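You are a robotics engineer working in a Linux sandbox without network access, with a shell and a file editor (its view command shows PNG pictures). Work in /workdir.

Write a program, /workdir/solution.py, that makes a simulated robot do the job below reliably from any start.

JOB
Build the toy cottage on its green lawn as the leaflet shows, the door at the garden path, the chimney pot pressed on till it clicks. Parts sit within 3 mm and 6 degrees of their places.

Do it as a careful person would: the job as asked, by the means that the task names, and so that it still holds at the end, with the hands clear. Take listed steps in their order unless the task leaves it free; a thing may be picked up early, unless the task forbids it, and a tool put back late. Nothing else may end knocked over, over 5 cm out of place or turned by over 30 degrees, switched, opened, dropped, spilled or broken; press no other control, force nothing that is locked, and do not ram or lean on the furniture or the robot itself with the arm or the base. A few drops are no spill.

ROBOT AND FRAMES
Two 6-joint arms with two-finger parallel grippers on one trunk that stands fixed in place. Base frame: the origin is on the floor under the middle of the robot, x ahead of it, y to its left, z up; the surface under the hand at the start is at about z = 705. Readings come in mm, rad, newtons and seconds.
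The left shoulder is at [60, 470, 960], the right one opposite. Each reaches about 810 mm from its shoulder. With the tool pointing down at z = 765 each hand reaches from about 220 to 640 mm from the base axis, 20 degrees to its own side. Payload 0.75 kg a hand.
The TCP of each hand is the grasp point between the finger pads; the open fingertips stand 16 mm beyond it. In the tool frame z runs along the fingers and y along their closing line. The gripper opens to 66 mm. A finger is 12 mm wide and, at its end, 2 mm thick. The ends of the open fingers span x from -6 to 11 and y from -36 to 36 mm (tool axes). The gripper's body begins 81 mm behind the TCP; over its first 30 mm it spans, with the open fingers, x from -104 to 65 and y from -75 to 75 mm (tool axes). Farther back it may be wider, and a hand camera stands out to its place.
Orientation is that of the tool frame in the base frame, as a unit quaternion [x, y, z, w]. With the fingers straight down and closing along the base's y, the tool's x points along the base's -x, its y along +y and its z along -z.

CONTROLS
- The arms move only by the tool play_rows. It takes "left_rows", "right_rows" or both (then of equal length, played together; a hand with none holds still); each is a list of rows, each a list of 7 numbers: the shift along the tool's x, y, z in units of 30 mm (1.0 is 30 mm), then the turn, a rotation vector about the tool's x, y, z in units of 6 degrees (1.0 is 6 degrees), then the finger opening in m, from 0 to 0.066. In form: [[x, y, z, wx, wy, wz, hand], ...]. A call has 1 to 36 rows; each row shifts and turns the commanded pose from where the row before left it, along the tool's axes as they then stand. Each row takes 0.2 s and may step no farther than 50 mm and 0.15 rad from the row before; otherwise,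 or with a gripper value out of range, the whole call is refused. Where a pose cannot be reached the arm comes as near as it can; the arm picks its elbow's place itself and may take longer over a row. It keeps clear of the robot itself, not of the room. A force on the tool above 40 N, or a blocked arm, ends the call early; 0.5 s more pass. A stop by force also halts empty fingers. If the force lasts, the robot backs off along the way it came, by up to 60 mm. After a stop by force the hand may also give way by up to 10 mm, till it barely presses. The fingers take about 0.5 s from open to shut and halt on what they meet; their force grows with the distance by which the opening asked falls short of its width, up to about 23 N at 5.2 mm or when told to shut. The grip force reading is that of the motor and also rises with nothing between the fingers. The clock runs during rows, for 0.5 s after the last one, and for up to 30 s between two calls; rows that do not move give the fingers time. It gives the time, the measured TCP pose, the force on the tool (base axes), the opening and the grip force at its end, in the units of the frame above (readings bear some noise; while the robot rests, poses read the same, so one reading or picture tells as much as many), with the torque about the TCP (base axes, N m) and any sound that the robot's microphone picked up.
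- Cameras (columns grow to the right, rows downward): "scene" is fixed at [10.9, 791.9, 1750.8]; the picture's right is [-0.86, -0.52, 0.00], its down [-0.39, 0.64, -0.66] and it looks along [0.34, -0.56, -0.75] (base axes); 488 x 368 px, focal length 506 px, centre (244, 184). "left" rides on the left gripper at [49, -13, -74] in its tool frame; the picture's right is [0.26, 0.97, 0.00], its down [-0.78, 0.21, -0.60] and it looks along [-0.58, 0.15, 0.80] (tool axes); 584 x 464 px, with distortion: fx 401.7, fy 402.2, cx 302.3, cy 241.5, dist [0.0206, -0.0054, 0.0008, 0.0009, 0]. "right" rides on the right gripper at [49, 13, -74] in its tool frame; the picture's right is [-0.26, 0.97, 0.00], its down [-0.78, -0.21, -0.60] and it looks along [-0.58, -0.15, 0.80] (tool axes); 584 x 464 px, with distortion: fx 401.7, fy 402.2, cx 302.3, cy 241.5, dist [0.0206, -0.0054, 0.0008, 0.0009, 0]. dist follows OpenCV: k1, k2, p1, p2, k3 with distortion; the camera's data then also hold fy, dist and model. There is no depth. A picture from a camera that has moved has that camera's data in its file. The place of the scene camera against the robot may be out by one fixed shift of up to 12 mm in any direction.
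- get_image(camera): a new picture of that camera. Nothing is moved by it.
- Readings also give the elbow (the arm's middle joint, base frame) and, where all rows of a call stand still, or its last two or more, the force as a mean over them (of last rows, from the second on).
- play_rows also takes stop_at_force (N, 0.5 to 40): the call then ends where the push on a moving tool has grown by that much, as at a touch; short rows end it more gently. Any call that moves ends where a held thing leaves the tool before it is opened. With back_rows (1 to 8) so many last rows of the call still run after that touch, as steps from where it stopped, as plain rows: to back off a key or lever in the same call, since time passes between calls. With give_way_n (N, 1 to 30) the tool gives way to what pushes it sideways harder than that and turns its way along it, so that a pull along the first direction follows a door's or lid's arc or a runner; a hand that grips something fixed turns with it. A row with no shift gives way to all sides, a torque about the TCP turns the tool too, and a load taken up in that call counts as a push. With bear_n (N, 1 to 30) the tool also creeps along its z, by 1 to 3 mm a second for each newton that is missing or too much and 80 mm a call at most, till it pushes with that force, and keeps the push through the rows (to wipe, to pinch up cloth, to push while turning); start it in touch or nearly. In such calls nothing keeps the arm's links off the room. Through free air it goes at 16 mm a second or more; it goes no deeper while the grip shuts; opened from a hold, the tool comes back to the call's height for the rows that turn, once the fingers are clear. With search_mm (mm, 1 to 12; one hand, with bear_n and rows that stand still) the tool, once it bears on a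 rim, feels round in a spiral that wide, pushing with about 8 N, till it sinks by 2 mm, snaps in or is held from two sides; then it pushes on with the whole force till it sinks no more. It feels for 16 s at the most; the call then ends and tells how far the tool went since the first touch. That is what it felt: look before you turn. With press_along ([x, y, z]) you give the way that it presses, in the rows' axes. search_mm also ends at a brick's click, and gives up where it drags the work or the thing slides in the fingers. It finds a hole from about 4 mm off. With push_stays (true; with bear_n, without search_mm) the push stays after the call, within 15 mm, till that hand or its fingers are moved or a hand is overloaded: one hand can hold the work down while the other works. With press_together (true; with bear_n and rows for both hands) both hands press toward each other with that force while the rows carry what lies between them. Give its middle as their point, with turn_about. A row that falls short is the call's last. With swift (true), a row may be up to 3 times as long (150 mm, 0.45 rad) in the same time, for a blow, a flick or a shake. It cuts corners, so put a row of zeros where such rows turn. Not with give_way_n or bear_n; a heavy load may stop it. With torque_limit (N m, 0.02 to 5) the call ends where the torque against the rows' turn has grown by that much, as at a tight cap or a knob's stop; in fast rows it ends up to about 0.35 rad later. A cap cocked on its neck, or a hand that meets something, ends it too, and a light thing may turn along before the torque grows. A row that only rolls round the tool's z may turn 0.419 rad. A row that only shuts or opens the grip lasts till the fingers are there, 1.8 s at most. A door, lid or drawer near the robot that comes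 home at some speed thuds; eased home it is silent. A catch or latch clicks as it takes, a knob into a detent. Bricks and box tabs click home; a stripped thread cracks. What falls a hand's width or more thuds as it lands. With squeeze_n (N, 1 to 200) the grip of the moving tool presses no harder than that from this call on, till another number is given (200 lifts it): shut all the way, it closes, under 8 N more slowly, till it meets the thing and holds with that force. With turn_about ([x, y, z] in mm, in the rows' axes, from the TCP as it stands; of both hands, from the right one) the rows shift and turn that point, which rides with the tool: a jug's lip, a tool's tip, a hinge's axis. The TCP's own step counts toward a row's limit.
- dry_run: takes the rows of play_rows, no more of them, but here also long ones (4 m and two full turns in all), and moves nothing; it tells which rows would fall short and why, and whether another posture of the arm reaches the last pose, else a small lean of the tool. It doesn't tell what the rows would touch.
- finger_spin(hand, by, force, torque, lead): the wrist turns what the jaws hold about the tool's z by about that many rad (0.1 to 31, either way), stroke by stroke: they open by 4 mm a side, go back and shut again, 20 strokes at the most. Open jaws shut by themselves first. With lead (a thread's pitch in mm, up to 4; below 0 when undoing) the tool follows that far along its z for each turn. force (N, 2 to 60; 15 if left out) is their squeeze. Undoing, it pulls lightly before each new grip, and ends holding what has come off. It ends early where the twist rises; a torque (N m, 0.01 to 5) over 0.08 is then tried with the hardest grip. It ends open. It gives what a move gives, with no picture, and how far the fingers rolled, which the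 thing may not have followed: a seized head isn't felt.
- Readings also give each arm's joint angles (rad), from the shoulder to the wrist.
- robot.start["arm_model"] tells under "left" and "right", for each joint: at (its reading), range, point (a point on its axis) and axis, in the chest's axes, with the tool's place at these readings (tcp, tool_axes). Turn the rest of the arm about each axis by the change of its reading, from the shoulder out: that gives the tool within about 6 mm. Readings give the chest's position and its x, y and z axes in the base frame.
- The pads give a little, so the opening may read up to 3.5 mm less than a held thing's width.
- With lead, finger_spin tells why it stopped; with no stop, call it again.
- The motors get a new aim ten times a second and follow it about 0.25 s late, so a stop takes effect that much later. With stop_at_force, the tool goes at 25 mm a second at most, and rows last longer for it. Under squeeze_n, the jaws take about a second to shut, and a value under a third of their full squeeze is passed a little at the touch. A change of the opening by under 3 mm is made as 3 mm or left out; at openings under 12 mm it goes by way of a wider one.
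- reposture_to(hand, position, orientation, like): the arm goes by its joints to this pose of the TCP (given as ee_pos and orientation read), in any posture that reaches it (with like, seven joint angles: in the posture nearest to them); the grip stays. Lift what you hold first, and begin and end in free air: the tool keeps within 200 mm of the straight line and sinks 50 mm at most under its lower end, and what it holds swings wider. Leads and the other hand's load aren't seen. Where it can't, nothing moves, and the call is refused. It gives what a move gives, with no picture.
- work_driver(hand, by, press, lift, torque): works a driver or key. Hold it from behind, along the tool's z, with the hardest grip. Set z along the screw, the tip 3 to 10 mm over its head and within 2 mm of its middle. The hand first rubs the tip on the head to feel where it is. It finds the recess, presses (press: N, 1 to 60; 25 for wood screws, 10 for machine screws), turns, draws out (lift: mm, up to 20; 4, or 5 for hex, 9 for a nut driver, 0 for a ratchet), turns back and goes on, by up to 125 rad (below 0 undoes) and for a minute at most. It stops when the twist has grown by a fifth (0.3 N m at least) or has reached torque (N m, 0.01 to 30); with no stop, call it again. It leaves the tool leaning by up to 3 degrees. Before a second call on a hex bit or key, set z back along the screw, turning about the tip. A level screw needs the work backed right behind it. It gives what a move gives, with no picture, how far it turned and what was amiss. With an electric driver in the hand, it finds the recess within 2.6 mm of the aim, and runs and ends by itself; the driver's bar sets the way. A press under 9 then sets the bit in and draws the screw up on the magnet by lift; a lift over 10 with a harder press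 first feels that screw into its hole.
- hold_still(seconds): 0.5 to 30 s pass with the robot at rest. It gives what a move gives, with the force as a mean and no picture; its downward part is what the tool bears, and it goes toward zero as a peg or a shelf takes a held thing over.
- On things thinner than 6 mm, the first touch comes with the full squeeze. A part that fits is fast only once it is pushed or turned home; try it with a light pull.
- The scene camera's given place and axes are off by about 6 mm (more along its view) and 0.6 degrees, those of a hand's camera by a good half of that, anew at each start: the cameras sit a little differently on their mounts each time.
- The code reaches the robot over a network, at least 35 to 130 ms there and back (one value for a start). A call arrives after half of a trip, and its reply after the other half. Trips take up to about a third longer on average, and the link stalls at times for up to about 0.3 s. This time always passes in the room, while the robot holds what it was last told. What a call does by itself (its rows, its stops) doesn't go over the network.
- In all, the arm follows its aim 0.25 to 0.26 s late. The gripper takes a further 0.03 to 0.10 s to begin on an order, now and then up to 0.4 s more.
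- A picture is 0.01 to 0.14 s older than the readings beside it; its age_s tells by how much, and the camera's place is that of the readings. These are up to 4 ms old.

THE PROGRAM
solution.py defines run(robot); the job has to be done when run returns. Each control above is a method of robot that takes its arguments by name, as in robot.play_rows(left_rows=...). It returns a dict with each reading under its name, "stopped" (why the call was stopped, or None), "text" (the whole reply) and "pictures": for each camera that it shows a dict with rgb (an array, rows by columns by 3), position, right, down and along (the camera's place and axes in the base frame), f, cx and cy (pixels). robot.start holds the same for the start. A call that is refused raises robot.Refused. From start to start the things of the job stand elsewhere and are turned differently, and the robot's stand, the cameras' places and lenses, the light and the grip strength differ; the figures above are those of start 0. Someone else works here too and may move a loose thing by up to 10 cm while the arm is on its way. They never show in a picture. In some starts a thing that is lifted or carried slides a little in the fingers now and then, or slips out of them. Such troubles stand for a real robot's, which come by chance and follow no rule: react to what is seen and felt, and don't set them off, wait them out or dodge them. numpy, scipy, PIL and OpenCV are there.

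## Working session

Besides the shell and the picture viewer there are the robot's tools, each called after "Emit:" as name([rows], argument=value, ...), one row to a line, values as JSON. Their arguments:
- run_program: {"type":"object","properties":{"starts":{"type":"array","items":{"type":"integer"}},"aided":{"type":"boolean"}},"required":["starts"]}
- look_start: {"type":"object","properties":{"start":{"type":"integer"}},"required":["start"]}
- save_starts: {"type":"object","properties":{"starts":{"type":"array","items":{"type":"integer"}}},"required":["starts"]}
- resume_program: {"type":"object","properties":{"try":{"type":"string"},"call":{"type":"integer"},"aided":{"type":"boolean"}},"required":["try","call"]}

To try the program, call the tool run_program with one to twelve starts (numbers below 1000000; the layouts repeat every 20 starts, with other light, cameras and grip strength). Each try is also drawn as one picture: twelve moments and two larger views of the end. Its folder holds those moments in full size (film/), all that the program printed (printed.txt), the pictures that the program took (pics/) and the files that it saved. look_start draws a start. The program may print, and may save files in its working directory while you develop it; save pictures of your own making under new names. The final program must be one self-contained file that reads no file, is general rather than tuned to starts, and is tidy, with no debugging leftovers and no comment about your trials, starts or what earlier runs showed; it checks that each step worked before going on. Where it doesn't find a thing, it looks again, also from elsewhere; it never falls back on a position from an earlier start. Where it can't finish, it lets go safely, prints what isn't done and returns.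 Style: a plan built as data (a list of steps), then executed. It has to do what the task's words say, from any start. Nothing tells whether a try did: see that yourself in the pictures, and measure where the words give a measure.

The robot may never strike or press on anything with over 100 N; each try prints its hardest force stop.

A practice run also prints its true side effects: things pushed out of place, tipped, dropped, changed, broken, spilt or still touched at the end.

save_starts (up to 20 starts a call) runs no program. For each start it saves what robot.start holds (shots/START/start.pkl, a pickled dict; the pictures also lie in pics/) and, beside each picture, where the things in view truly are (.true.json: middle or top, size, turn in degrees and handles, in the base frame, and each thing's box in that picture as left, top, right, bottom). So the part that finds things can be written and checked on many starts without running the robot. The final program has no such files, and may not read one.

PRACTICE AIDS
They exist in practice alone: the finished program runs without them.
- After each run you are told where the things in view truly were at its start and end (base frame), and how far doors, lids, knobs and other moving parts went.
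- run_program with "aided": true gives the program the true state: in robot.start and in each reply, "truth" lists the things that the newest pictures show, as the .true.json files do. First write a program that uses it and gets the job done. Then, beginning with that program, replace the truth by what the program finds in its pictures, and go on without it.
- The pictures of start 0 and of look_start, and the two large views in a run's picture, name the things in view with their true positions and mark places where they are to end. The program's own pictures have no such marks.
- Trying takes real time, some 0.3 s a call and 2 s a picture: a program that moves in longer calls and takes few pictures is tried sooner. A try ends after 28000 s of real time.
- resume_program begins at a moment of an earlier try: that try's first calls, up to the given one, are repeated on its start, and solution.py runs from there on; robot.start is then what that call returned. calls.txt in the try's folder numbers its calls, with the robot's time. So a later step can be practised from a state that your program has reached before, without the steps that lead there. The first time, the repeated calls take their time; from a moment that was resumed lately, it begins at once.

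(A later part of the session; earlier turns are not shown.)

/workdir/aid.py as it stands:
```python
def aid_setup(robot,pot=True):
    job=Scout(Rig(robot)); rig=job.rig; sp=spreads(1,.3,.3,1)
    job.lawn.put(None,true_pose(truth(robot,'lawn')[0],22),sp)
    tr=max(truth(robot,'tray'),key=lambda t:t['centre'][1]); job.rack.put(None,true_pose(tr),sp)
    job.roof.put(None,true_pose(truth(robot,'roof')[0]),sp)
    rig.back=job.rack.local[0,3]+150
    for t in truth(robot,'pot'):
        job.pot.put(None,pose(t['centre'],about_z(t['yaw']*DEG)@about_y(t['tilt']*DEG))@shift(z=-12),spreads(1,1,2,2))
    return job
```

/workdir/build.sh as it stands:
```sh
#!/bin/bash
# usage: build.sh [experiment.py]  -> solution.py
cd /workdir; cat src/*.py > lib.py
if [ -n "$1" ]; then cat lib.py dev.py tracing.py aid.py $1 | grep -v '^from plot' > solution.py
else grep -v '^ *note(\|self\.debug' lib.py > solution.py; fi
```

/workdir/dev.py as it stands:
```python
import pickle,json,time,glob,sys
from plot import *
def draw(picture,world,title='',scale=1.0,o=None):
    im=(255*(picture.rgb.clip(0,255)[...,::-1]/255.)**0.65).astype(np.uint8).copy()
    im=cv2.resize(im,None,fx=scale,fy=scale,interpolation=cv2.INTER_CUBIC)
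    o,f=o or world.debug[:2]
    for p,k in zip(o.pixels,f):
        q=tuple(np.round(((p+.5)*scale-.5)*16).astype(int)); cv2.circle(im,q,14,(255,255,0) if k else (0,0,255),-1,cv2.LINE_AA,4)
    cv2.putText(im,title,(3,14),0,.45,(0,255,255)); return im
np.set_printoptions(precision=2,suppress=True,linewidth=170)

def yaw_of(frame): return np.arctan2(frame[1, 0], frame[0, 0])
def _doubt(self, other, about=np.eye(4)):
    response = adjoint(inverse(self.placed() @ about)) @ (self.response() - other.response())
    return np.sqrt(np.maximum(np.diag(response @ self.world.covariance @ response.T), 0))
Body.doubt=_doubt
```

```bash
cd /workdir && sed -n 25,110p runs/066_start7019/trace.txt | cut -c1-200; echo; echo =========; sed -n 25,110p runs/066_start7029/trace.txt | cut -c1-200
```

```text
  match d015 call 13 left finger 0.99/72 finger 1.00/70
  match d016 call 13 left lawn 1.00/222 finger 0.99/72 finger 1.00/70
   spot lawn 0.66 [424.  39. 716.] [ 0. -0.  1.] -86 1.00/222
===== stand post 1 in a socket
pickup left 0.8 [   0.      7.09   90.6   114.04 -114.04   24.24]
  match d017 call 16 left lawn 0.04/15 post 0.96/44 post 0.79/32 post 0.96/22 white panel 1.00/25 finger 1.00/81 finger 0.97/78
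  match d018 call 16 left post 0.96/44 post 0.78/33 post 0.96/22 white panel 1.00/25 finger 1.00/81 finger 0.97/78
  match d019 call 20 left lawn 0.00/3 post 0.92/52 post 0.78/54 post 0.88/16 white panel 1.00/22 finger 1.00/81 finger 0.99/78
gripped 19.1 [-0.11 -0.12 -0.59  0.18 -0.02  0.11]
  match d020 call 27 left lawn 0.00/15 post 0.86/60 post 0.79/42 post 0.94/32 white panel 1.00/27 finger 1.00/58 finger 0.92/65
  match d021 call 27 left post 0.86/60 post 0.84/42 post 0.97/32 white panel 1.00/27 finger 1.00/58 finger 0.92/65
put left 0.4 [  -8.02    0.07   91.15 -176.     -0.18  -37.55]
vantage [-0.46  0.71  1.56 -0.92  1.04  0.9 ]
  match d022 call 34 left lawn 0.99/90 post 0.89/75 finger 1.00/57 finger 1.00/66
  match d023 call 34 right lawn 0.45/174 post 0.19/31 post 0.53/28 post 0.17/6 white panel 0.00/14 finger 0.97/69 finger 0.99/70
  match d024 call 34 right finger 0.97/69 finger 0.99/70
  match d025 call 34 right lawn 0.99/160 post 0.42/19 post 0.78/43 white panel 0.58/12 yellow panel 0.00/5 finger 0.97/69 finger 0.99/70
  match d026 call 34 left lawn 0.99/90 post 0.90/66 post 0.50/4 finger 1.00/57 finger 1.00/64
RECONCILED right 0
  match d027 call 37 left lawn 0.99/117 post 0.91/64 finger 1.00/57 finger 0.98/64
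  match d028 call 37 right lawn 0.97/152 post 0.45/70 post 0.82/43 white panel 0.58/12 yellow panel 0.00/6 finger 0.98/58 finger 1.00/70
align 0 [0.8  0.11 5.85 0.19 0.27 0.12]
  match d029 call 44 left lawn 0.99/112 post 0.84/66 finger 1.00/57 finger 0.94/64
  match d030 call 44 right lawn 0.98/151 post 0.44/72 post 0.71/43 white panel 0.58/12 yellow panel 0.00/6 finger 1.00/57 finger 1.00/70
  match d031 call 44 left post 0.84/66
  match d032 call 44 right post 0.44/70
  match d033 call 44 right post 0.94/67
  match d034 call 44 left post 0.26/84
align 1 [0.78 0.64 0.45 0.2  0.32 0.04]
ease [ 1.35 -1.35  0.47 -0.11 -0.2   0.27] [ 2.4 -1.5  5.4]
  match d035 call 55 left lawn 0.98/112 post 0.95/73 finger 1.00/56 finger 0.93/67
  match d036 call 55 right lawn 0.98/152 post 0.44/64 post 0.80/43 white panel 0.58/12 yellow panel 0.00/5 finger 0.98/56 finger 1.00/70
entered [ 1.43  0.27 14.    0.84 -0.04  0.1 ]
TROUBLE the post has not gone in
put left 0.2 [ -7.23  -0.3   85.58 174.32   0.42  39.21]
vantage [-0.47  0.7   1.57 -0.93  1.03  0.91]
  match d037 call 62 left lawn 0.99/85 post 0.87/72 finger 0.98/55 finger 0.95/62
  match d038 call 62 right lawn 0.98/182 post 0.25/36 post 1.00/15 post 1.00/8 white panel 0.50/16 finger 0.97/69 finger 1.00/70
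  match d039 call 62 right lawn 0.98/182 post 1.00/15 post 1.00/8 white panel 0.50/16 finger 0.97/69 finger 1.00/70
  match d040 call 65 left lawn 1.00/109 post 0.87/74 finger 0.98/55 finger 0.95/61
  match d041 call 65 right lawn 0.97/174 post 0.17/77 post 1.00/15 post 0.80/10 white panel 0.50/16 finger 0.97/61 finger 1.00/70
  match d042 call 65 right lawn 0.98/173 post 1.00/15 post 0.80/10 white panel 0.50/16 finger 0.97/61 finger 1.00/70
  match d043 call 65 left post 0.88/75
  match d044 call 65 right post 0.21/77
  match d045 call 65 right post 0.95/78
  match d046 call 65 left post 0.88/87
moved post Match(share=np.float64(0.5126150689763731), count=np.float64(152.29296368202344)) Match(share=np.float64(0.9102343904011365), count=np.float64(165.60801040024785))
align 0 [3.21 0.14 8.47 0.24 1.5  0.28]
  match d047 call 71 left lawn 1.00/115 post 0.89/86 finger 1.00/54 finger 0.94/62
  match d048 call 71 right lawn 0.98/170 post 0.92/76 post 1.00/15 post 0.82/10 white panel 0.50/16 finger 0.97/59 finger 0.99/70
align 1 [0.1  0.47 0.48 0.05 0.17 0.19]
ease [ 0.05  0.87 -2.84  0.22  0.33  0.26] [-14.9  13.8   1.6]
  match d049 call 78 left lawn 0.99/120 post 0.91/86 finger 1.00/54 finger 0.93/66
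  match d050 call 78 right lawn 0.97/170 post 0.90/62 post 1.00/15 post 0.71/6 white panel 0.50/16 finger 0.98/58 finger 1.00/70
entered [-0.05 -1.11  6.51 -0.81  0.21  0.28]
lower [ 0.19 -0.17  1.32 -0.16 -0.06  0.18] [-16.1  16.2   3.7]
  match d051 call 81 left lawn 1.00/118 post 0.92/85 finger 1.00/54 finger 0.96/66
  match d052 call 81 right lawn 0.97/171 post 0.91/58 post 1.00/15 post 0.60/4 white panel 0.56/16 finger 0.96/57 finger 1.00/70
  match d053 call 81 left post 0.88/86
  match d054 call 81 right post 0.93/58
PREFER 0.92/143 0.90/145 -0.9
PLANTED [ 0.17 -1.35  0.22 -0.77 -0.1   0.22]
  match d055 call 85 right lawn 0.98/172 post 0.94/63 post 1.00/15 post 0.83/11 white panel 0.56/16 finger 0.98/65 finger 1.00/70
  match d056 call 85 left lawn 0.99/131 post 0.94/64 finger 0.98/81 finger 1.00/78
SEATED post True [ 0.3  -0.23  0.29 -0.14 -0.01 -0.18] [0.32 0.48 0.32 0.31 0.23 0.52]
===== stand post 2 in a socket
pickup left 0.2 [ -5.27   0.    92.34 179.56  -0.    12.56]
  match d057 call 89 left post 0.77/54 post 0.76/53 post 0.63/23 white panel 0.70/49 yellow panel 0.85/63 blue panel 0.17/5 finger 1.00/81 finger 1.00/78
  match d058 call 92 left post 0.87/47 post 0.75/54 post 0.77/12 white panel 0.67/41 yellow panel 0.82/52 blue panel 0.25/11 finger 0.98/81 finger 0.99/78
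  match d059 call 92 left post 0.87/47 post 0.75/54 post 0.77/12 white panel 0.67/41 yellow panel 0.80/52 finger 0.98/81 finger 0.99/78
gripped 19.1 [ 0.3  -0.03 -0.56  0.07  0.01  0.22]
  match d060 call 97 left post 0.74/67 post 0.72/53 post 0.73/21 white panel 0.48/22 yellow panel 0.79/57 finger 0.98/56 finger 0.97/63
put left 0.2 [ -5.12   0.06  92.5  179.4   -0.11  12.21]
vantage [-0.43  0.84  1.46 -0.9   1.31  1.31]
  match d061 call 102 left lawn 0.99/94 post 0.93/40 post 0.91/67 post 0.89/30 white panel 0.86/5 yellow panel 1.00/9 finger 0.98/57 finger 1.00/65
  match d062 call 102 right lawn 0.98/150 post 0.98/62 post 0.65/54 post 0.86/35 post 0.94/48 white panel 0.25/20 yellow panel 0.77/19 white panel 0.12/8 finger 0.83/69 finger 1.00/70
  match d063 call 102 right lawn 0.98/150 post 0.98/62 post 0.65/54 post 0.90/34 post 0.94/48 yellow panel 0.71/19 finger 0.83/69 finger 1.00/70
  match d064 call 105 left lawn 0.99/127 post 0.86/36 post 0.91/95 post 0.75/3 finger 0.98/57 finger 1.00/65
  match d065 call 105 right lawn 0.98/121 post 0.95/62 post 0.88/105 post 0.95/35 post 0.96/48 white panel 0.50/10 yellow panel 0.00/8 white panel 0.00/8 finger 0.81/64 finger 1.00/70
  match d066 call 105 right lawn 0.98/121 post 0.95/62 post 0.88/105 post 0.95/35 post 0.96/48 white panel 0.50/10 finger 0.81/64 finger 1.00/70
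align 0 [1.05 1.84 6.62 0.03 0.03 0.15]
  match d067 call 108 left lawn 0.99/131 post 0.87/38 post 0.87/95 finger 0.98/57 finger 1.00/65
  match d068 call 108 right lawn 0.99/118 post 0.97/62 post 0.83/104 post 0.95/35 post 0.96/48 white panel 0.46/10 white panel 0.12/8 finger 0.81/63 finger 1.00/70
  match d069 call 108 right lawn 0.99/118 post 0.97/62 post 0.84/104 post 0.95/35 post 0.96/48 white panel 0.46/10 finger 0.81/63 finger 1.00/70
align 1 [0.04 0.24 1.2  0.11 0.2  0.18]
ease [ 0.18  0.11  0.22  0.12  0.24 -0.14] [ 1.5 -3.4  3.9]

=========
pickup left 3.2 [ -0.    -8.76  44.23 -98.86 -98.86 -44.01]
  match d015 call 16 left lawn 0.95/45 post 0.73/56 post 0.87/54 post 0.96/24 yellow panel 0.96/27 blue panel 1.00/11 finger 1.00/84 finger 0.96/81
  match d016 call 18 left lawn 1.00/21 post 0.78/89 post 0.64/43 yellow panel 0.92/12 finger 1.00/59 finger 1.00/81
gripped 19.2 [ 0.56  0.43  0.23 -0.02  0.13  0.06]
  match d017 call 25 left lawn 0.97/14 post 0.68/95 post 0.84/31 post 0.50/4 yellow panel 1.00/16 finger 1.00/50 finger 0.97/65
relay 2.2 [   0.      8.36   88.43  104.09 -104.09   37.89]
  REFUSED reposture_to it found no way there; nothing moved left [376. -40. 944.] [0.86 0.54 0.   1.36 0.76 0.77 2.06]
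  match d018 call 29 left lawn 1.00/12 post 0.89/117 roof 1.00/38 finger 0.79/51 finger 0.96/66
  match d019 call 32 right lawn 0.99/100 post 1.00/64 roof 1.00/23 finger 1.00/74 finger 0.51/76
  match d020 call 34 right lawn 0.99/74 post 0.96/70 roof 1.00/23 finger 1.00/69 finger 0.57/76
gripped 19.0 [-0.23  0.78 -0.34 -0.17  0.09  0.25]
  match d021 call 42 right lawn 0.98/83 post 0.96/69 roof 1.00/11 finger 0.98/61 finger 0.47/57
put right 0.5 [   0.03   -9.01   88.21 -104.25 -103.99  -38.14]
  REFUSED reposture_to it found no way there; nothing moved right [ 410. -181. 1284.] [ 0.61 -0.07  0.    1.13  0.21  1.2  -1.28]
vantage None
vantage [ 0.68  0.53  1.58  0.4   0.66 -0.47]
  match d022 call 50 right lawn 1.00/120 post 0.93/70 finger 0.95/61 finger 0.98/57
  match d023 call 50 left lawn 0.98/195 post 0.76/59 roof 0.91/11 finger 0.99/70 finger 1.00/72
  match d024 call 53 right lawn 1.00/100 post 0.91/69 finger 0.97/60 finger 1.00/57
  match d025 call 53 left lawn 0.98/192 post 0.98/52 roof 0.84/12 finger 1.00/70 finger 0.96/71
align 0 [0.64 1.7  4.82 0.27 0.11 0.03]
  match d026 call 56 right lawn 1.00/98 post 0.94/69 finger 0.97/60 finger 1.00/57
  match d027 call 56 left lawn 0.98/192 post 0.98/51 roof 0.92/12 finger 1.00/70 finger 0.99/69
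align 1 [0.15 0.93 0.6  0.24 0.04 0.21]
ease [-0.94 -1.93  2.    0.02 -0.24 -0.44] [-1.7 -3.5  6.8]
  match d028 call 67 right lawn 0.95/96 post 0.66/69 finger 0.90/66 finger 0.98/60
  match d029 call 67 left lawn 0.97/196 post 0.37/47 roof 1.00/12 finger 1.00/70 finger 0.96/67
  match d030 call 67 right post 0.93/73
  match d031 call 67 left post 0.96/48
moved post Match(share=np.float64(0.5412703307778399), count=np.float64(117.00294308717288)) Match(share=np.float64(0.9428736884769332), count=np.float64(121.76658366977665))
entered [-0.78  3.   14.87  3.63 -0.29 -0.54]
TROUBLE the post has not gone in
put right 0.2 [   0.06   -9.91   83.32 -102.12 -101.74  -40.77]
vantage None
vantage [ 0.68  0.53  1.59  0.4   0.66 -0.47]
  match d032 call 74 right lawn 1.00/116 post 0.96/75 post 0.89/8 finger 0.98/59 finger 1.00/58
  match d033 call 74 left lawn 0.98/194 post 0.70/53 roof 0.81/10 finger 1.00/70 finger 0.99/72
  match d034 call 77 right lawn 0.99/85 post 0.93/75 finger 0.97/59 finger 1.00/58
  match d035 call 77 left lawn 0.98/189 post 0.95/56 roof 0.91/10 finger 1.00/70 finger 0.97/69
align 0 [1.19 1.83 5.61 0.31 0.05 0.02]
  match d036 call 84 right lawn 1.00/89 post 0.93/75 finger 0.97/59 finger 1.00/58
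  match d037 call 84 left lawn 0.98/187 post 0.93/54 roof 0.90/9 finger 1.00/70 finger 0.94/67
align 1 [0.09 0.68 0.74 0.09 0.1  0.28]
ease [ 0.24 -1.87  4.75 -0.24 -0.37 -0.27] [-8.5 -8.8  8.8]
feel [ 0.65 -3.22  2.44 -0.17 -0.32 -0.22] [-10.  -12.3   7.5]
  match d038 call 96 right lawn 0.97/90 post 0.57/74 finger 0.91/66 finger 0.97/62
  match d039 call 96 left lawn 0.97/187 post 0.18/45 roof 0.91/10 finger 1.00/70 finger 0.97/63
  match d040 call 96 left lawn 0.97/187 roof 0.91/10 finger 1.00/70 finger 0.97/63
  match d041 call 96 right post 0.94/80
  match d042 call 96 left post 0.90/50
moved post Match(share=np.float64(0.4173722706490773), count=np.float64(120.01797871617065)) Match(share=np.float64(0.9229758309372275), count=np.float64(130.99101131232385))
entered [ 0.5   2.38 15.03  4.42 -0.17 -0.21]
TROUBLE the post has not gone in
put right 0.3 [  0.08 -10.8   78.43 -98.76 -98.44 -44.11]
vantage None
vantage [ 0.68  0.53  1.59  0.4   0.66 -0.47]
  match d043 call 103 right lawn 1.00/88 post 0.92/81 post 0.80/10 finger 0.97/60 finger 1.00/54
  match d044 call 103 left lawn 0.98/196 post 0.75/52 roof 0.84/12 finger 0.99/70 finger 1.00/72
  match d045 call 106 right lawn 1.00/83 post 0.94/81 finger 0.97/60 finger 1.00/54
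  match d046 call 106 left lawn 0.97/192 post 0.97/58 roof 0.91/11 finger 1.00/70 finger 0.91/66
align 0 [0.73 1.36 5.33 0.22 0.03 0.02]
  match d047 call 113 right lawn 1.00/85 post 0.93/82 finger 0.97/59 finger 1.00/54
  match d048 call 113 left lawn 0.97/193 post 0.95/56 roof 0.91/11 finger 0.99/70 finger 0.92/64
align 1 [0.19 1.13 1.   0.09 0.15 0.23]
ease [ 1.08  1.06 -1.3   0.72 -0.55 -0.46] [-10.5 -12.9   6.1]
  match d049 call 124 right lawn 1.00/88 post 0.91/73 finger 0.88/66 finger 1.00/56
  match d050 call 124 left lawn 0.97/194 post 0.92/42 roof 0.91/11 finger 0.99/70 finger 0.90/61
entered [ 0.71 -0.84  7.95 -0.81 -0.38 -0.46]
lower [-0.36 -0.14  0.92 -0.28  0.11  0.02] [ -9.8 -11.1   6.3]
  match d051 call 127 right lawn 1.00/90 post 0.91/68 finger 0.91/63 finger 1.00/57
  match d052 call 127 left lawn 0.98/194 post 0.94/38 roof 0.74/11 finger 0.99/70 finger 0.90/59
  match d053 call 127 right post 0.38/107
  match d054 call 127 left post 0.63/53
PREFER 0.92/106 0.46/161 -50.8
PLANTED [-0.52 -0.5  -0.66 -0.25  0.08 -0.  ]
  match d055 call 131 left lawn 0.97/194 post 0.90/47 roof 0.91/11 finger 1.00/70 finger 0.92/72
  match d056 call 131 right lawn 1.00/96 post 0.95/60 finger 1.00/73 finger 1.00/76
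SEATED post True [-0.25 -0.39 -0.45  0.19 -0.22  0.4 ] [0.3  0.36 0.5  0.28 0.25 0.62]
===== stand post 2 in a socket
pickup left 2.0 [ -8.36   0.    88.43 169.14  -0.    61.56]
  match d057 call 135 left lawn 0.98/25 post 0.86/48 post 0.94/16 post 1.00/10 white panel 0.81/10 yellow panel 0.94/17 finger 0.98/84 finger 0.99/81
  match d058 call 138 left lawn 0.93/6 post 0.85/59 post 1.00/30 post 0.89/9 yellow panel 0.94/15 finger 0.98/84 finger 1.00/81
gripped 19.0 [ 0.27  0.5   0.52 -0.1  -0.02  0.2 ]
  match d059 call 142 left lawn 0.97/16 post 0.85/77 post 0.90/30 post 0.80/10 white panel 1.00/5 yellow panel 0.94/17 finger 0.98/63 finger 0.96/68
put left 0.8 [-10.     0.21  87.1  168.49  -0.01  61.23]
vantage [-0.38  0.82  1.2  -0.5   1.22  1.52]
```

```bash
cd /workdir && cp -r src old/src_k && ./build.sh && python3 -m py_compile solution.py && wc -l solution.py && awk 'length>120' solution.py; grep -n "note(\|debug\|say(\|open(\|import " solution.py; (python3 -m pyflakes solution.py 2>&1 | head); sed -n 1,420p solution.py
```

```text
2138 solution.py
7:import itertools
8:from collections import namedtuple
9:from contextlib import contextmanager, suppress
11:import cv2
12:import numpy as np
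13:from scipy.spatial import ConvexHull
14:from scipy.spatial.transform import Rotation
python3.13: No module named pyflakes
"""Builds the toy cottage with two soft arms, steered by their hand cameras.

One filter holds the poses of all parts and the calibration of both arms; each picture is matched,
edge by edge, against solid models of the parts. One hand works while the other one watches.
Lengths are in mm; a pose is a 4 x 4 matrix; a twist is a shift followed by a rotation vector.
"""
import itertools
from collections import namedtuple
from contextlib import contextmanager, suppress

import cv2
import numpy as np
from scipy.spatial import ConvexHull
from scipy.spatial.transform import Rotation

UP = np.array([0.0, 0.0, 1.0])
DOWNWARD = np.diag([-1.0, 1.0, -1.0, 1.0])
DEG = np.pi / 180
TABLE = 705.0


class Trouble(Exception):
    """A step did not work."""


class NoWay(Trouble):
    """An arm can't get to where it should."""


# ---------------------------------------------------------------- poses

def turn(vector):
    return cv2.Rodrigues(np.asarray(vector, float))[0]


def turn_vector(matrix):
    return Rotation.from_matrix(matrix).as_rotvec()


def pose(place=(0, 0, 0), rotation=None):
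    result = np.eye(4)
    result[:3, 3] = place
    if rotation is not None:
        result[:3, :3] = rotation
    return result


def shift(x=0.0, y=0.0, z=0.0):
    return pose((x, y, z))


def spin(x=0.0, y=0.0, z=0.0):
    return pose(rotation=turn((x, y, z)))


def about_y(angle):
    return np.array([[np.cos(angle), 0, np.sin(angle)], [0, 1, 0], [-np.sin(angle), 0, np.cos(angle)]])


def about_z(angle):
    return np.array([[np.cos(angle), -np.sin(angle), 0], [np.sin(angle), np.cos(angle), 0], [0, 0, 1]])


def inverse(frame):
    return pose(-frame[:3, :3].T @ frame[:3, 3], frame[:3, :3].T)


def apply(frame, points):
    return np.asarray(points, float) @ frame[:3, :3].T + frame[:3, 3]


def from_twist(twist):
    return pose(twist[:3], turn(twist[3:]))


def to_twist(frame):
    return np.r_[frame[:3, 3], turn_vector(frame[:3, :3])]


def adjoint(frame):
    """Maps a twist in the frame's own axes to one in its parent's."""
    result = np.zeros((6, 6))
    result[:3, :3] = result[3:, 3:] = frame[:3, :3]
    result[:3, 3:] = np.cross(frame[:3, 3], frame[:3, :3].T).T
    return result


def blend(first, second, share):
    step = turn_vector(second[:3, :3] @ first[:3, :3].T)
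    return pose(first[:3, 3] + share * (second[:3, 3] - first[:3, 3]), turn(share * step) @ first[:3, :3])


def gap(first, second):
    """The distance and the angle between two poses."""
    twist = to_twist(inverse(first) @ second)
    return np.linalg.norm(twist[:3]), np.linalg.norm(twist[3:])


def unit(vector):
    return vector / np.maximum(np.linalg.norm(vector, axis=-1, keepdims=True), 1e-12)


# ---------------------------------------------------------------- shapes

class Solid:
    """A convex piece of one colour. Its outline is matched in pictures if it has a weight."""

    def __init__(self, points, colour, weight=1.0):
        self.points = np.asarray(points, float)
        self.colour, self.weight = colour, weight
        hull = ConvexHull(self.points)
        _, first, face = np.unique(np.round(hull.equations, 4) + 0.0, axis=0, return_index=True,
                                   return_inverse=True)
        self.planes = hull.equations[first]
        self.edges = [(*self.points[np.delete(hull.simplices[i], k)], hull.equations[i, :3], hull.equations[j, :3])
                      for i in range(len(face)) for k, j in enumerate(hull.neighbors[i])
                      if i < j and face[i] != face[j]]


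class Shape:
    """Solids that move as one."""

    def __init__(self, solids):
        self.solids = solids
        self.planes = np.vstack([s.planes for s in solids])
        self.starts = np.cumsum([0] + [len(s.planes) for s in solids[:-1]])
        self.colours = np.array([COLOURS.index(s.colour) for s in solids])
        self.weights = np.array([s.weight for s in solids])
        self.middles = np.array([s.points.mean(0) for s in solids])
        self.edges = np.array([e for s in solids for e in s.edges])
        self.owners = np.repeat(np.arange(len(solids)), [len(s.edges) for s in solids])
        self.points = np.vstack([s.points for s in solids])
        self.low, self.high = self.points.min(0), self.points.max(0)
        self.middle = (self.low + self.high) / 2
        self.radius = np.linalg.norm(self.points - self.middle, axis=1).max()
        beads = np.vstack([np.linspace(a, b, int(np.linalg.norm(b - a) / 4) + 2) for a, b in self.edges[:, :2]])
        self.beads = beads[np.unique(np.round(beads / 7), axis=0, return_index=True)[1]]

    def distances(self, points):
        """About how far each point lies outside the shape."""
        return np.maximum.reduceat(self.planes[:, :3] @ points.T + self.planes[:, 3:], self.starts).min(0)

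    def distance(self, other, placed, enough):
        """About how far another shape, placed so in this one's frame, is from it. It tells no more than enough."""
        least = enough
        if np.linalg.norm(apply(placed, other.middle) - self.middle) < self.radius + other.radius + enough:
            for one, beads in ((self, apply(placed, other.beads)), (other, apply(inverse(placed), self.beads))):
                beads = beads[((beads > one.low - enough) & (beads < one.high + enough)).all(1)]
                least = min(least, one.distances(beads).min()) if len(beads) else least
        return least

    def cast(self, origin, rays):
        """How far each unit ray goes before it meets the shape, and the colour that it meets."""
        far, colour = np.full(len(rays), np.inf), np.zeros(len(rays), int)
        to_middle = self.middle - origin
        near = np.flatnonzero(to_middle @ to_middle - np.maximum(rays @ to_middle, 0) ** 2 < self.radius ** 2)
        if len(near):
            slope = self.planes[:, :3] @ rays[near].T + 1e-12
            reach = -(self.planes[:, :3] @ origin + self.planes[:, 3])[:, None] / slope
            enter = np.maximum.reduceat(np.where(slope < 0, reach, -np.inf), self.starts)
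            leave = np.minimum.reduceat(np.where(slope > 0, reach, np.inf), self.starts)
            enter[(enter > leave) | (enter < 1)] = np.inf
            far[near], colour[near] = enter.min(0), self.colours[enter.argmin(0)]
        return far, colour

    def outline(self, eye, angle):
        """Points on the solids' outlines, about that angle apart as seen from the eye.

        Gives the points, the outward normals of their planes of sight, their colours and weights.
        """
        first, last, one, other = self.edges.transpose(1, 0, 2)
        sight = first - eye
        keep = ((sight * one).sum(1) * (sight * other).sum(1) < 0) & (self.weights[self.owners] > 0)
        first, last, owners = first[keep], last[keep], self.owners[keep]
        normals = unit(np.cross(first - eye, last - first))
        normals *= -np.sign(((self.middles[owners] - eye) * normals).sum(1))[:, None]
        span = np.linalg.norm(unit(first - eye) - unit(last - eye), axis=1) / angle
        counts = np.maximum(np.round(span), 1).astype(int)
        edge = np.repeat(np.arange(len(counts)), counts)
        share = (np.arange(len(edge)) - np.repeat(np.cumsum(counts) - counts, counts) + 0.5) / counts[edge]
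        points = first[edge] + share[:, None] * (last - first)[edge]
        weights = self.weights[owners] * np.minimum(span / counts, 1)
        return points, normals[edge], self.colours[owners][edge], weights[edge]


def box(xs, ys, zs):
    return np.array(list(itertools.product(xs, ys, zs)), float)


def disc(radius, heights, x=0.0, y=0.0, sides=24):
    angles = np.arange(sides) * 2 * np.pi / sides
    radius = radius * 2 / (1 + np.cos(np.pi / sides))
    return np.array([(x + radius * np.cos(a), y + radius * np.sin(a), z) for a in angles for z in heights])


def rounded(half_x, half_y, radius, heights):
    return np.vstack([disc(radius, heights, x * (half_x - radius), y * (half_y - radius), 20)
                      for x, y in CORNERS])


CORNERS = ((1, 1), (-1, 1), (-1, -1), (1, -1))


# ---------------------------------------------------------------- colours

# For each colour: its means of log(R/G), log(B/G) and log(brightness / that of the wood around),
# and their spreads.
COLOUR_MODEL = {
    "wood": [((0.10, -0.50, -0.05), (0.07, 0.09, 0.30)), ((0.20, -0.45, 0.0), (0.07, 0.09, 0.25)),
             ((0.24, -0.62, -0.6), (0.08, 0.12, 0.30))],
    "green": [((-0.50, -0.85, -0.2), (0.13, 0.15, 0.35)), ((-0.55, -1.1, -1.0), (0.16, 0.25, 0.5)),
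              ((-0.35, -0.6, 0.0), (0.08, 0.15, 0.3))],
    "brown": [((0.45, -0.55, -0.75), (0.11, 0.15, 0.35)), ((0.35, -0.32, -0.35), (0.08, 0.10, 0.25)),
              ((0.5, -0.6, -1.4), (0.16, 0.2, 0.4)), ((0.27, -0.55, -0.8), (0.09, 0.15, 0.35))],
    "white": [((0.02, -0.13, 0.2), (0.07, 0.10, 0.25)), ((0.10, -0.22, -0.15), (0.07, 0.08, 0.2)),
              ((0.0, -0.2, -0.7), (0.12, 0.14, 0.45))],
    "black": [((0.0, -0.12, -1.1), (0.08, 0.14, 0.45)), ((0.2, -0.2, -1.3), (0.16, 0.14, 0.4)),
              ((0.03, -0.25, -1.1), (0.08, 0.14, 0.4))],
    "blue": [((-0.65, 0.42, -0.5), (0.25, 0.15, 0.4)), ((-0.25, 0.2, -0.4), (0.15, 0.12, 0.4))],
    "yellow": [((0.2, -1.3, 0.0), (0.08, 0.28, 0.35)), ((0.17, -0.8, 0.0), (0.06, 0.25, 0.4))],
    "red": [((1.0, -0.18, -0.45), (0.2, 0.13, 0.35)), ((0.5, -0.05, 0.1), (0.17, 0.08, 0.3))],
    "orange": [((0.55, -1.1, -0.1), (0.11, 0.25, 0.4)), ((0.42, -0.6, 0.0), (0.1, 0.25, 0.35)),
               ((0.65, -1.0, -1.0), (0.16, 0.35, 0.5))],
    "other": [((0.0, -0.4, -0.4), (1.2, 1.2, 1.5))],
}
COLOURS = list(COLOUR_MODEL)
COLOUR_LOW, COLOUR_HIGH, COLOUR_BINS = np.array([-1.4, -2.2, -2.4]), np.array([1.6, 1.0, 1.2]), (100, 80, 24)


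def colour_table():
    """The chance of each colour, over a grid of colour features."""
    grid = np.stack(np.meshgrid(*[low + (np.arange(n) + 0.5) * (high - low) / n for low, high, n
                                  in zip(COLOUR_LOW, COLOUR_HIGH, COLOUR_BINS)], indexing="ij"), -1)
    table = np.stack([np.mean([(1 + (((grid - mean) / spread) ** 2).sum(-1) / 8) ** -5.5 / np.prod(spread)
                               for mean, spread in modes], 0) for modes in COLOUR_MODEL.values()], -1)
    return (table / table.sum(-1, keepdims=True)).reshape(-1, len(COLOURS)).astype(np.float32)


COLOUR_TABLE = colour_table()


def colour_features(rgb):
    logs = np.log(np.maximum(rgb, 0) + 3)
    return np.stack([logs[..., 0] - logs[..., 1], logs[..., 2] - logs[..., 1],
                     np.log(np.maximum(rgb, 0) @ np.float32([0.4, 0.45, 0.15]) + 3)], -1)


class Picture:
    """An undistorted picture with the means to read colours and edges from it."""

    def __init__(self, data):
        self.rgb = np.asarray(data["rgb"], np.float32)
        self.focal = np.array([data["f"], data.get("fy", data["f"])])
        self.centre = np.array([data["cx"], data["cy"]])
        self.size = np.array(self.rgb.shape[1::-1])
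        if "dist" in data:
            lens = np.array([[self.focal[0], 0, self.centre[0]], [0, self.focal[1], self.centre[1]], [0, 0, 1]])
            maps = cv2.initUndistortRectifyMap(lens, np.asarray(data["dist"], float), None, lens,
                                               tuple(map(int, self.size)), cv2.CV_32FC1)
            self.rgb = cv2.remap(self.rgb, *maps, cv2.INTER_CUBIC, borderMode=cv2.BORDER_REPLICATE)
        axes = np.column_stack([data["right"], data["down"], data["along"]])
        self.given = pose(data["position"], Rotation.from_matrix(axes).as_matrix())
        self.smooth = cv2.GaussianBlur(self.rgb, (0, 0), 1.2)
        self.tint = np.array([0.0, 0.0, 4.6])

    def wood_tint(self):
        """How the features of the table's wood differ from their usual values, if the picture shows enough of it."""
        features = colour_features(self.smooth[::6, ::6])
        rays = self.rays(6 * np.indices(features.shape[:2])[::-1].transpose(1, 2, 0)) @ self.given[:3, :3].T
        ground = self.given[:3, 3] + rays * (TABLE - self.given[2, 3]) / np.minimum(rays[..., 2:], -1e-3)
        wood = features[(np.abs(ground[..., :2] - (480, 0)) < (220, 560)).all(-1)
                        & (np.abs(features[..., :2] - (0.13, -0.525)) < (0.23, 0.325)).all(-1)]
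        if len(wood) < 400:
            return None
        return np.median(wood[wood[:, 2] > np.percentile(wood[:, 2], 90) - 0.7], 0) - (0.12, -0.43, -0.05)

    def cells(self, rgb):
        """The rows of the colour table for these RGB values."""
        cell = (colour_features(rgb) - self.tint - COLOUR_LOW) / (COLOUR_HIGH - COLOUR_LOW) * COLOUR_BINS
        return np.ravel_multi_index(tuple(np.moveaxis(cell.astype(int), -1, 0)), COLOUR_BINS, mode="clip")

    def chances(self):
        return COLOUR_TABLE[self.cells(self.smooth)]

    def project(self, points):
        return points[..., :2] / np.maximum(points[..., 2:], 1e-3) * self.focal + self.centre

    def rays(self, pixels):
        flat = (np.asarray(pixels, float) - self.centre) / self.focal
        return unit(np.concatenate([flat, np.ones_like(flat[..., :1])], -1))

    def holds(self, pixels, margin=6):
        return ((pixels > margin) & (pixels < self.size - 1 - margin)).all(-1)

    def find_edges(self, pixels, normals, inner, outer, reach, keep=3):
        """For each outline point, the offsets along its normal of the edges that suit it best, and how well."""
        steps = np.arange(-reach - 4, reach + 5)
        lines = pixels[:, None] + steps[:, None] * normals[:, None]
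        along = normals[:, None, ::-1] * (1, -1)
        profile = np.mean([cv2.remap(self.rgb, (lines + k * along).astype(np.float32), None, cv2.INTER_LINEAR,
                                     borderMode=cv2.BORDER_REPLICATE) for k in (-2, -1, 0, 1, 2)], 0)
        calm = cv2.GaussianBlur(profile, (5, 1), 0.8)
        slope = np.linalg.norm(calm[:, 2:] - calm[:, :-2], axis=2)
        before, here, after = slope[:, 2:-4], slope[:, 3:-3], slope[:, 4:-2]
        offsets = steps[4:-4] + np.clip((before - after) / (2 * (before - 2 * here + after) - 1e-6), -0.5, 0.5)
        cells = self.cells(cv2.blur(profile, (3, 1)))
        inside, outside = cells[:, 1:-7], cells[:, 7:-1]
        own = COLOUR_TABLE[inside, inner[:, None]] - COLOUR_TABLE[outside, inner[:, None]]
        behind = COLOUR_TABLE[outside, outer[:, None]] - COLOUR_TABLE[inside, outer[:, None]]
        suits = np.clip(own, 0, 1) ** 0.5 * (0.7 + 0.3 * np.clip(behind, -1, 1))
        contrast = here / (calm[:, 4:-4].mean(2) + 15)
        peaks = (here >= before) & (here > after) & self.holds(lines[:, 4:-4], 4)
        suits *= np.clip(contrast / 0.12 - 0.3, 0, 1) * peaks
        best = np.argsort(-suits, axis=1)[:, :keep]
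        return np.take_along_axis(offsets, best, 1), np.take_along_axis(suits, best, 1)


# ---------------------------------------------------------------- what is known of the room

Outline = namedtuple("Outline", "pixels normals inner outer weights blur per_twist owners")
Match = namedtuple("Match", "share count")


def spreads(across, upward, tilt, yaw):
    """The uncertainty of a pose, from mm and degrees."""
    return np.array([across, across, upward, tilt * DEG, tilt * DEG, yaw * DEG])


class Body:
    """A rigid thing whose pose on its parent is known with some uncertainty."""

    def __init__(self, world, name, parent, local, spread, shape=None):
        self.world, self.name, self.parent, self.local, self.shape = world, name, parent, local, shape
        self.slot = world.add(self, spread)

    def root(self):
        return self if self.parent is None else self.parent.root()

    def placed(self):
        return self.local if self.parent is None else self.parent.placed() @ self.local

    def response(self):
        """The twist of the body, in the base frame, for each unit of error in the world's state."""
        result = np.zeros((6, len(self.world.covariance))) if self.parent is None else self.parent.response()
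        result[:, self.slot] += adjoint(self.placed())
        return result

    def correct(self, error):
        self.local = self.local @ from_twist(error)

    def loosen(self, spread, about=np.eye(4)):
        """Allows for the body having moved by about that much, in the given frame on it."""
        moved = adjoint(about) * spread
        self.world.covariance[self.slot, self.slot] += moved @ moved.T

    def put(self, parent, local, spread, about=np.eye(4)):
        """Replaces what is known of the body."""
        self.parent, self.local = parent, local
        self.world.covariance[self.slot] = 0
        self.world.covariance[:, self.slot] = 0
        self.loosen(spread, about)

    def hang_on(self, parent):
        """Lets the body ride on another one from now on, where it is."""
        placed = self.placed()
        change = np.eye(len(self.world.covariance))
        change[self.slot] = adjoint(inverse(placed)) @ (self.response() - (parent.response() if parent else 0))
        self.world.covariance = change @ self.world.covariance @ change.T
        self.parent, self.local = parent, inverse(parent.placed()) @ placed if parent else placed

    def tie(self, other, about, target, spread):
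        """Takes in that a frame on the body lies at the target, a pose that rides on the other body."""
        back = inverse(self.placed() @ about)
        response = self.response() - (other.response() if other else 0)
        self.world.measure(adjoint(back) @ response, to_twist(back @ target), spread)


class World:
    """A Kalman filter over all bodies, corrected by the outlines that pictures show."""

    POINT_SPACING = 5.0
    POINTS_ALIKE = 8.0

    def __init__(self):
        self.bodies = []
        self.covariance = np.zeros((0, 0))
        self.random = np.random.default_rng(0)

    def add(self, body, spread):
        size = len(self.covariance)
        slot = slice(size, size + len(spread))
        self.covariance = np.pad(self.covariance, (0, len(spread)))
        self.covariance[slot, slot] = np.diag(np.square(spread))
        self.bodies.append(body)
        return slot

    def snapshot(self):
        return [(body.parent, body.local) for body in self.bodies], self.covariance.copy()

    def restore(self, snapshot):
        for body, (parent, local) in zip(self.bodies, snapshot[0]):
            body.parent, body.local = parent, local
        self.covariance = snapshot[1].copy()

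    def correct(self, error):
        for body in self.bodies:
            body.correct(error[body.slot])

    def measure(self, response, residual, spread):
        """Takes in a linear measurement of the state's error."""
        cross = self.covariance @ response.T
        gain = cross @ np.linalg.inv(response @ cross + np.diag(np.square(spread)))
        self.correct(gain @ residual)
        self.covariance = self.covariance - gain @ cross.T

    def cast(self, origin, rays, without=()):
        far, colour = np.full(len(rays), np.inf), np.zeros(len(rays), int)
        for body in self.bodies:
            if body.shape and body not in without:
                back = inverse(body.placed())
```

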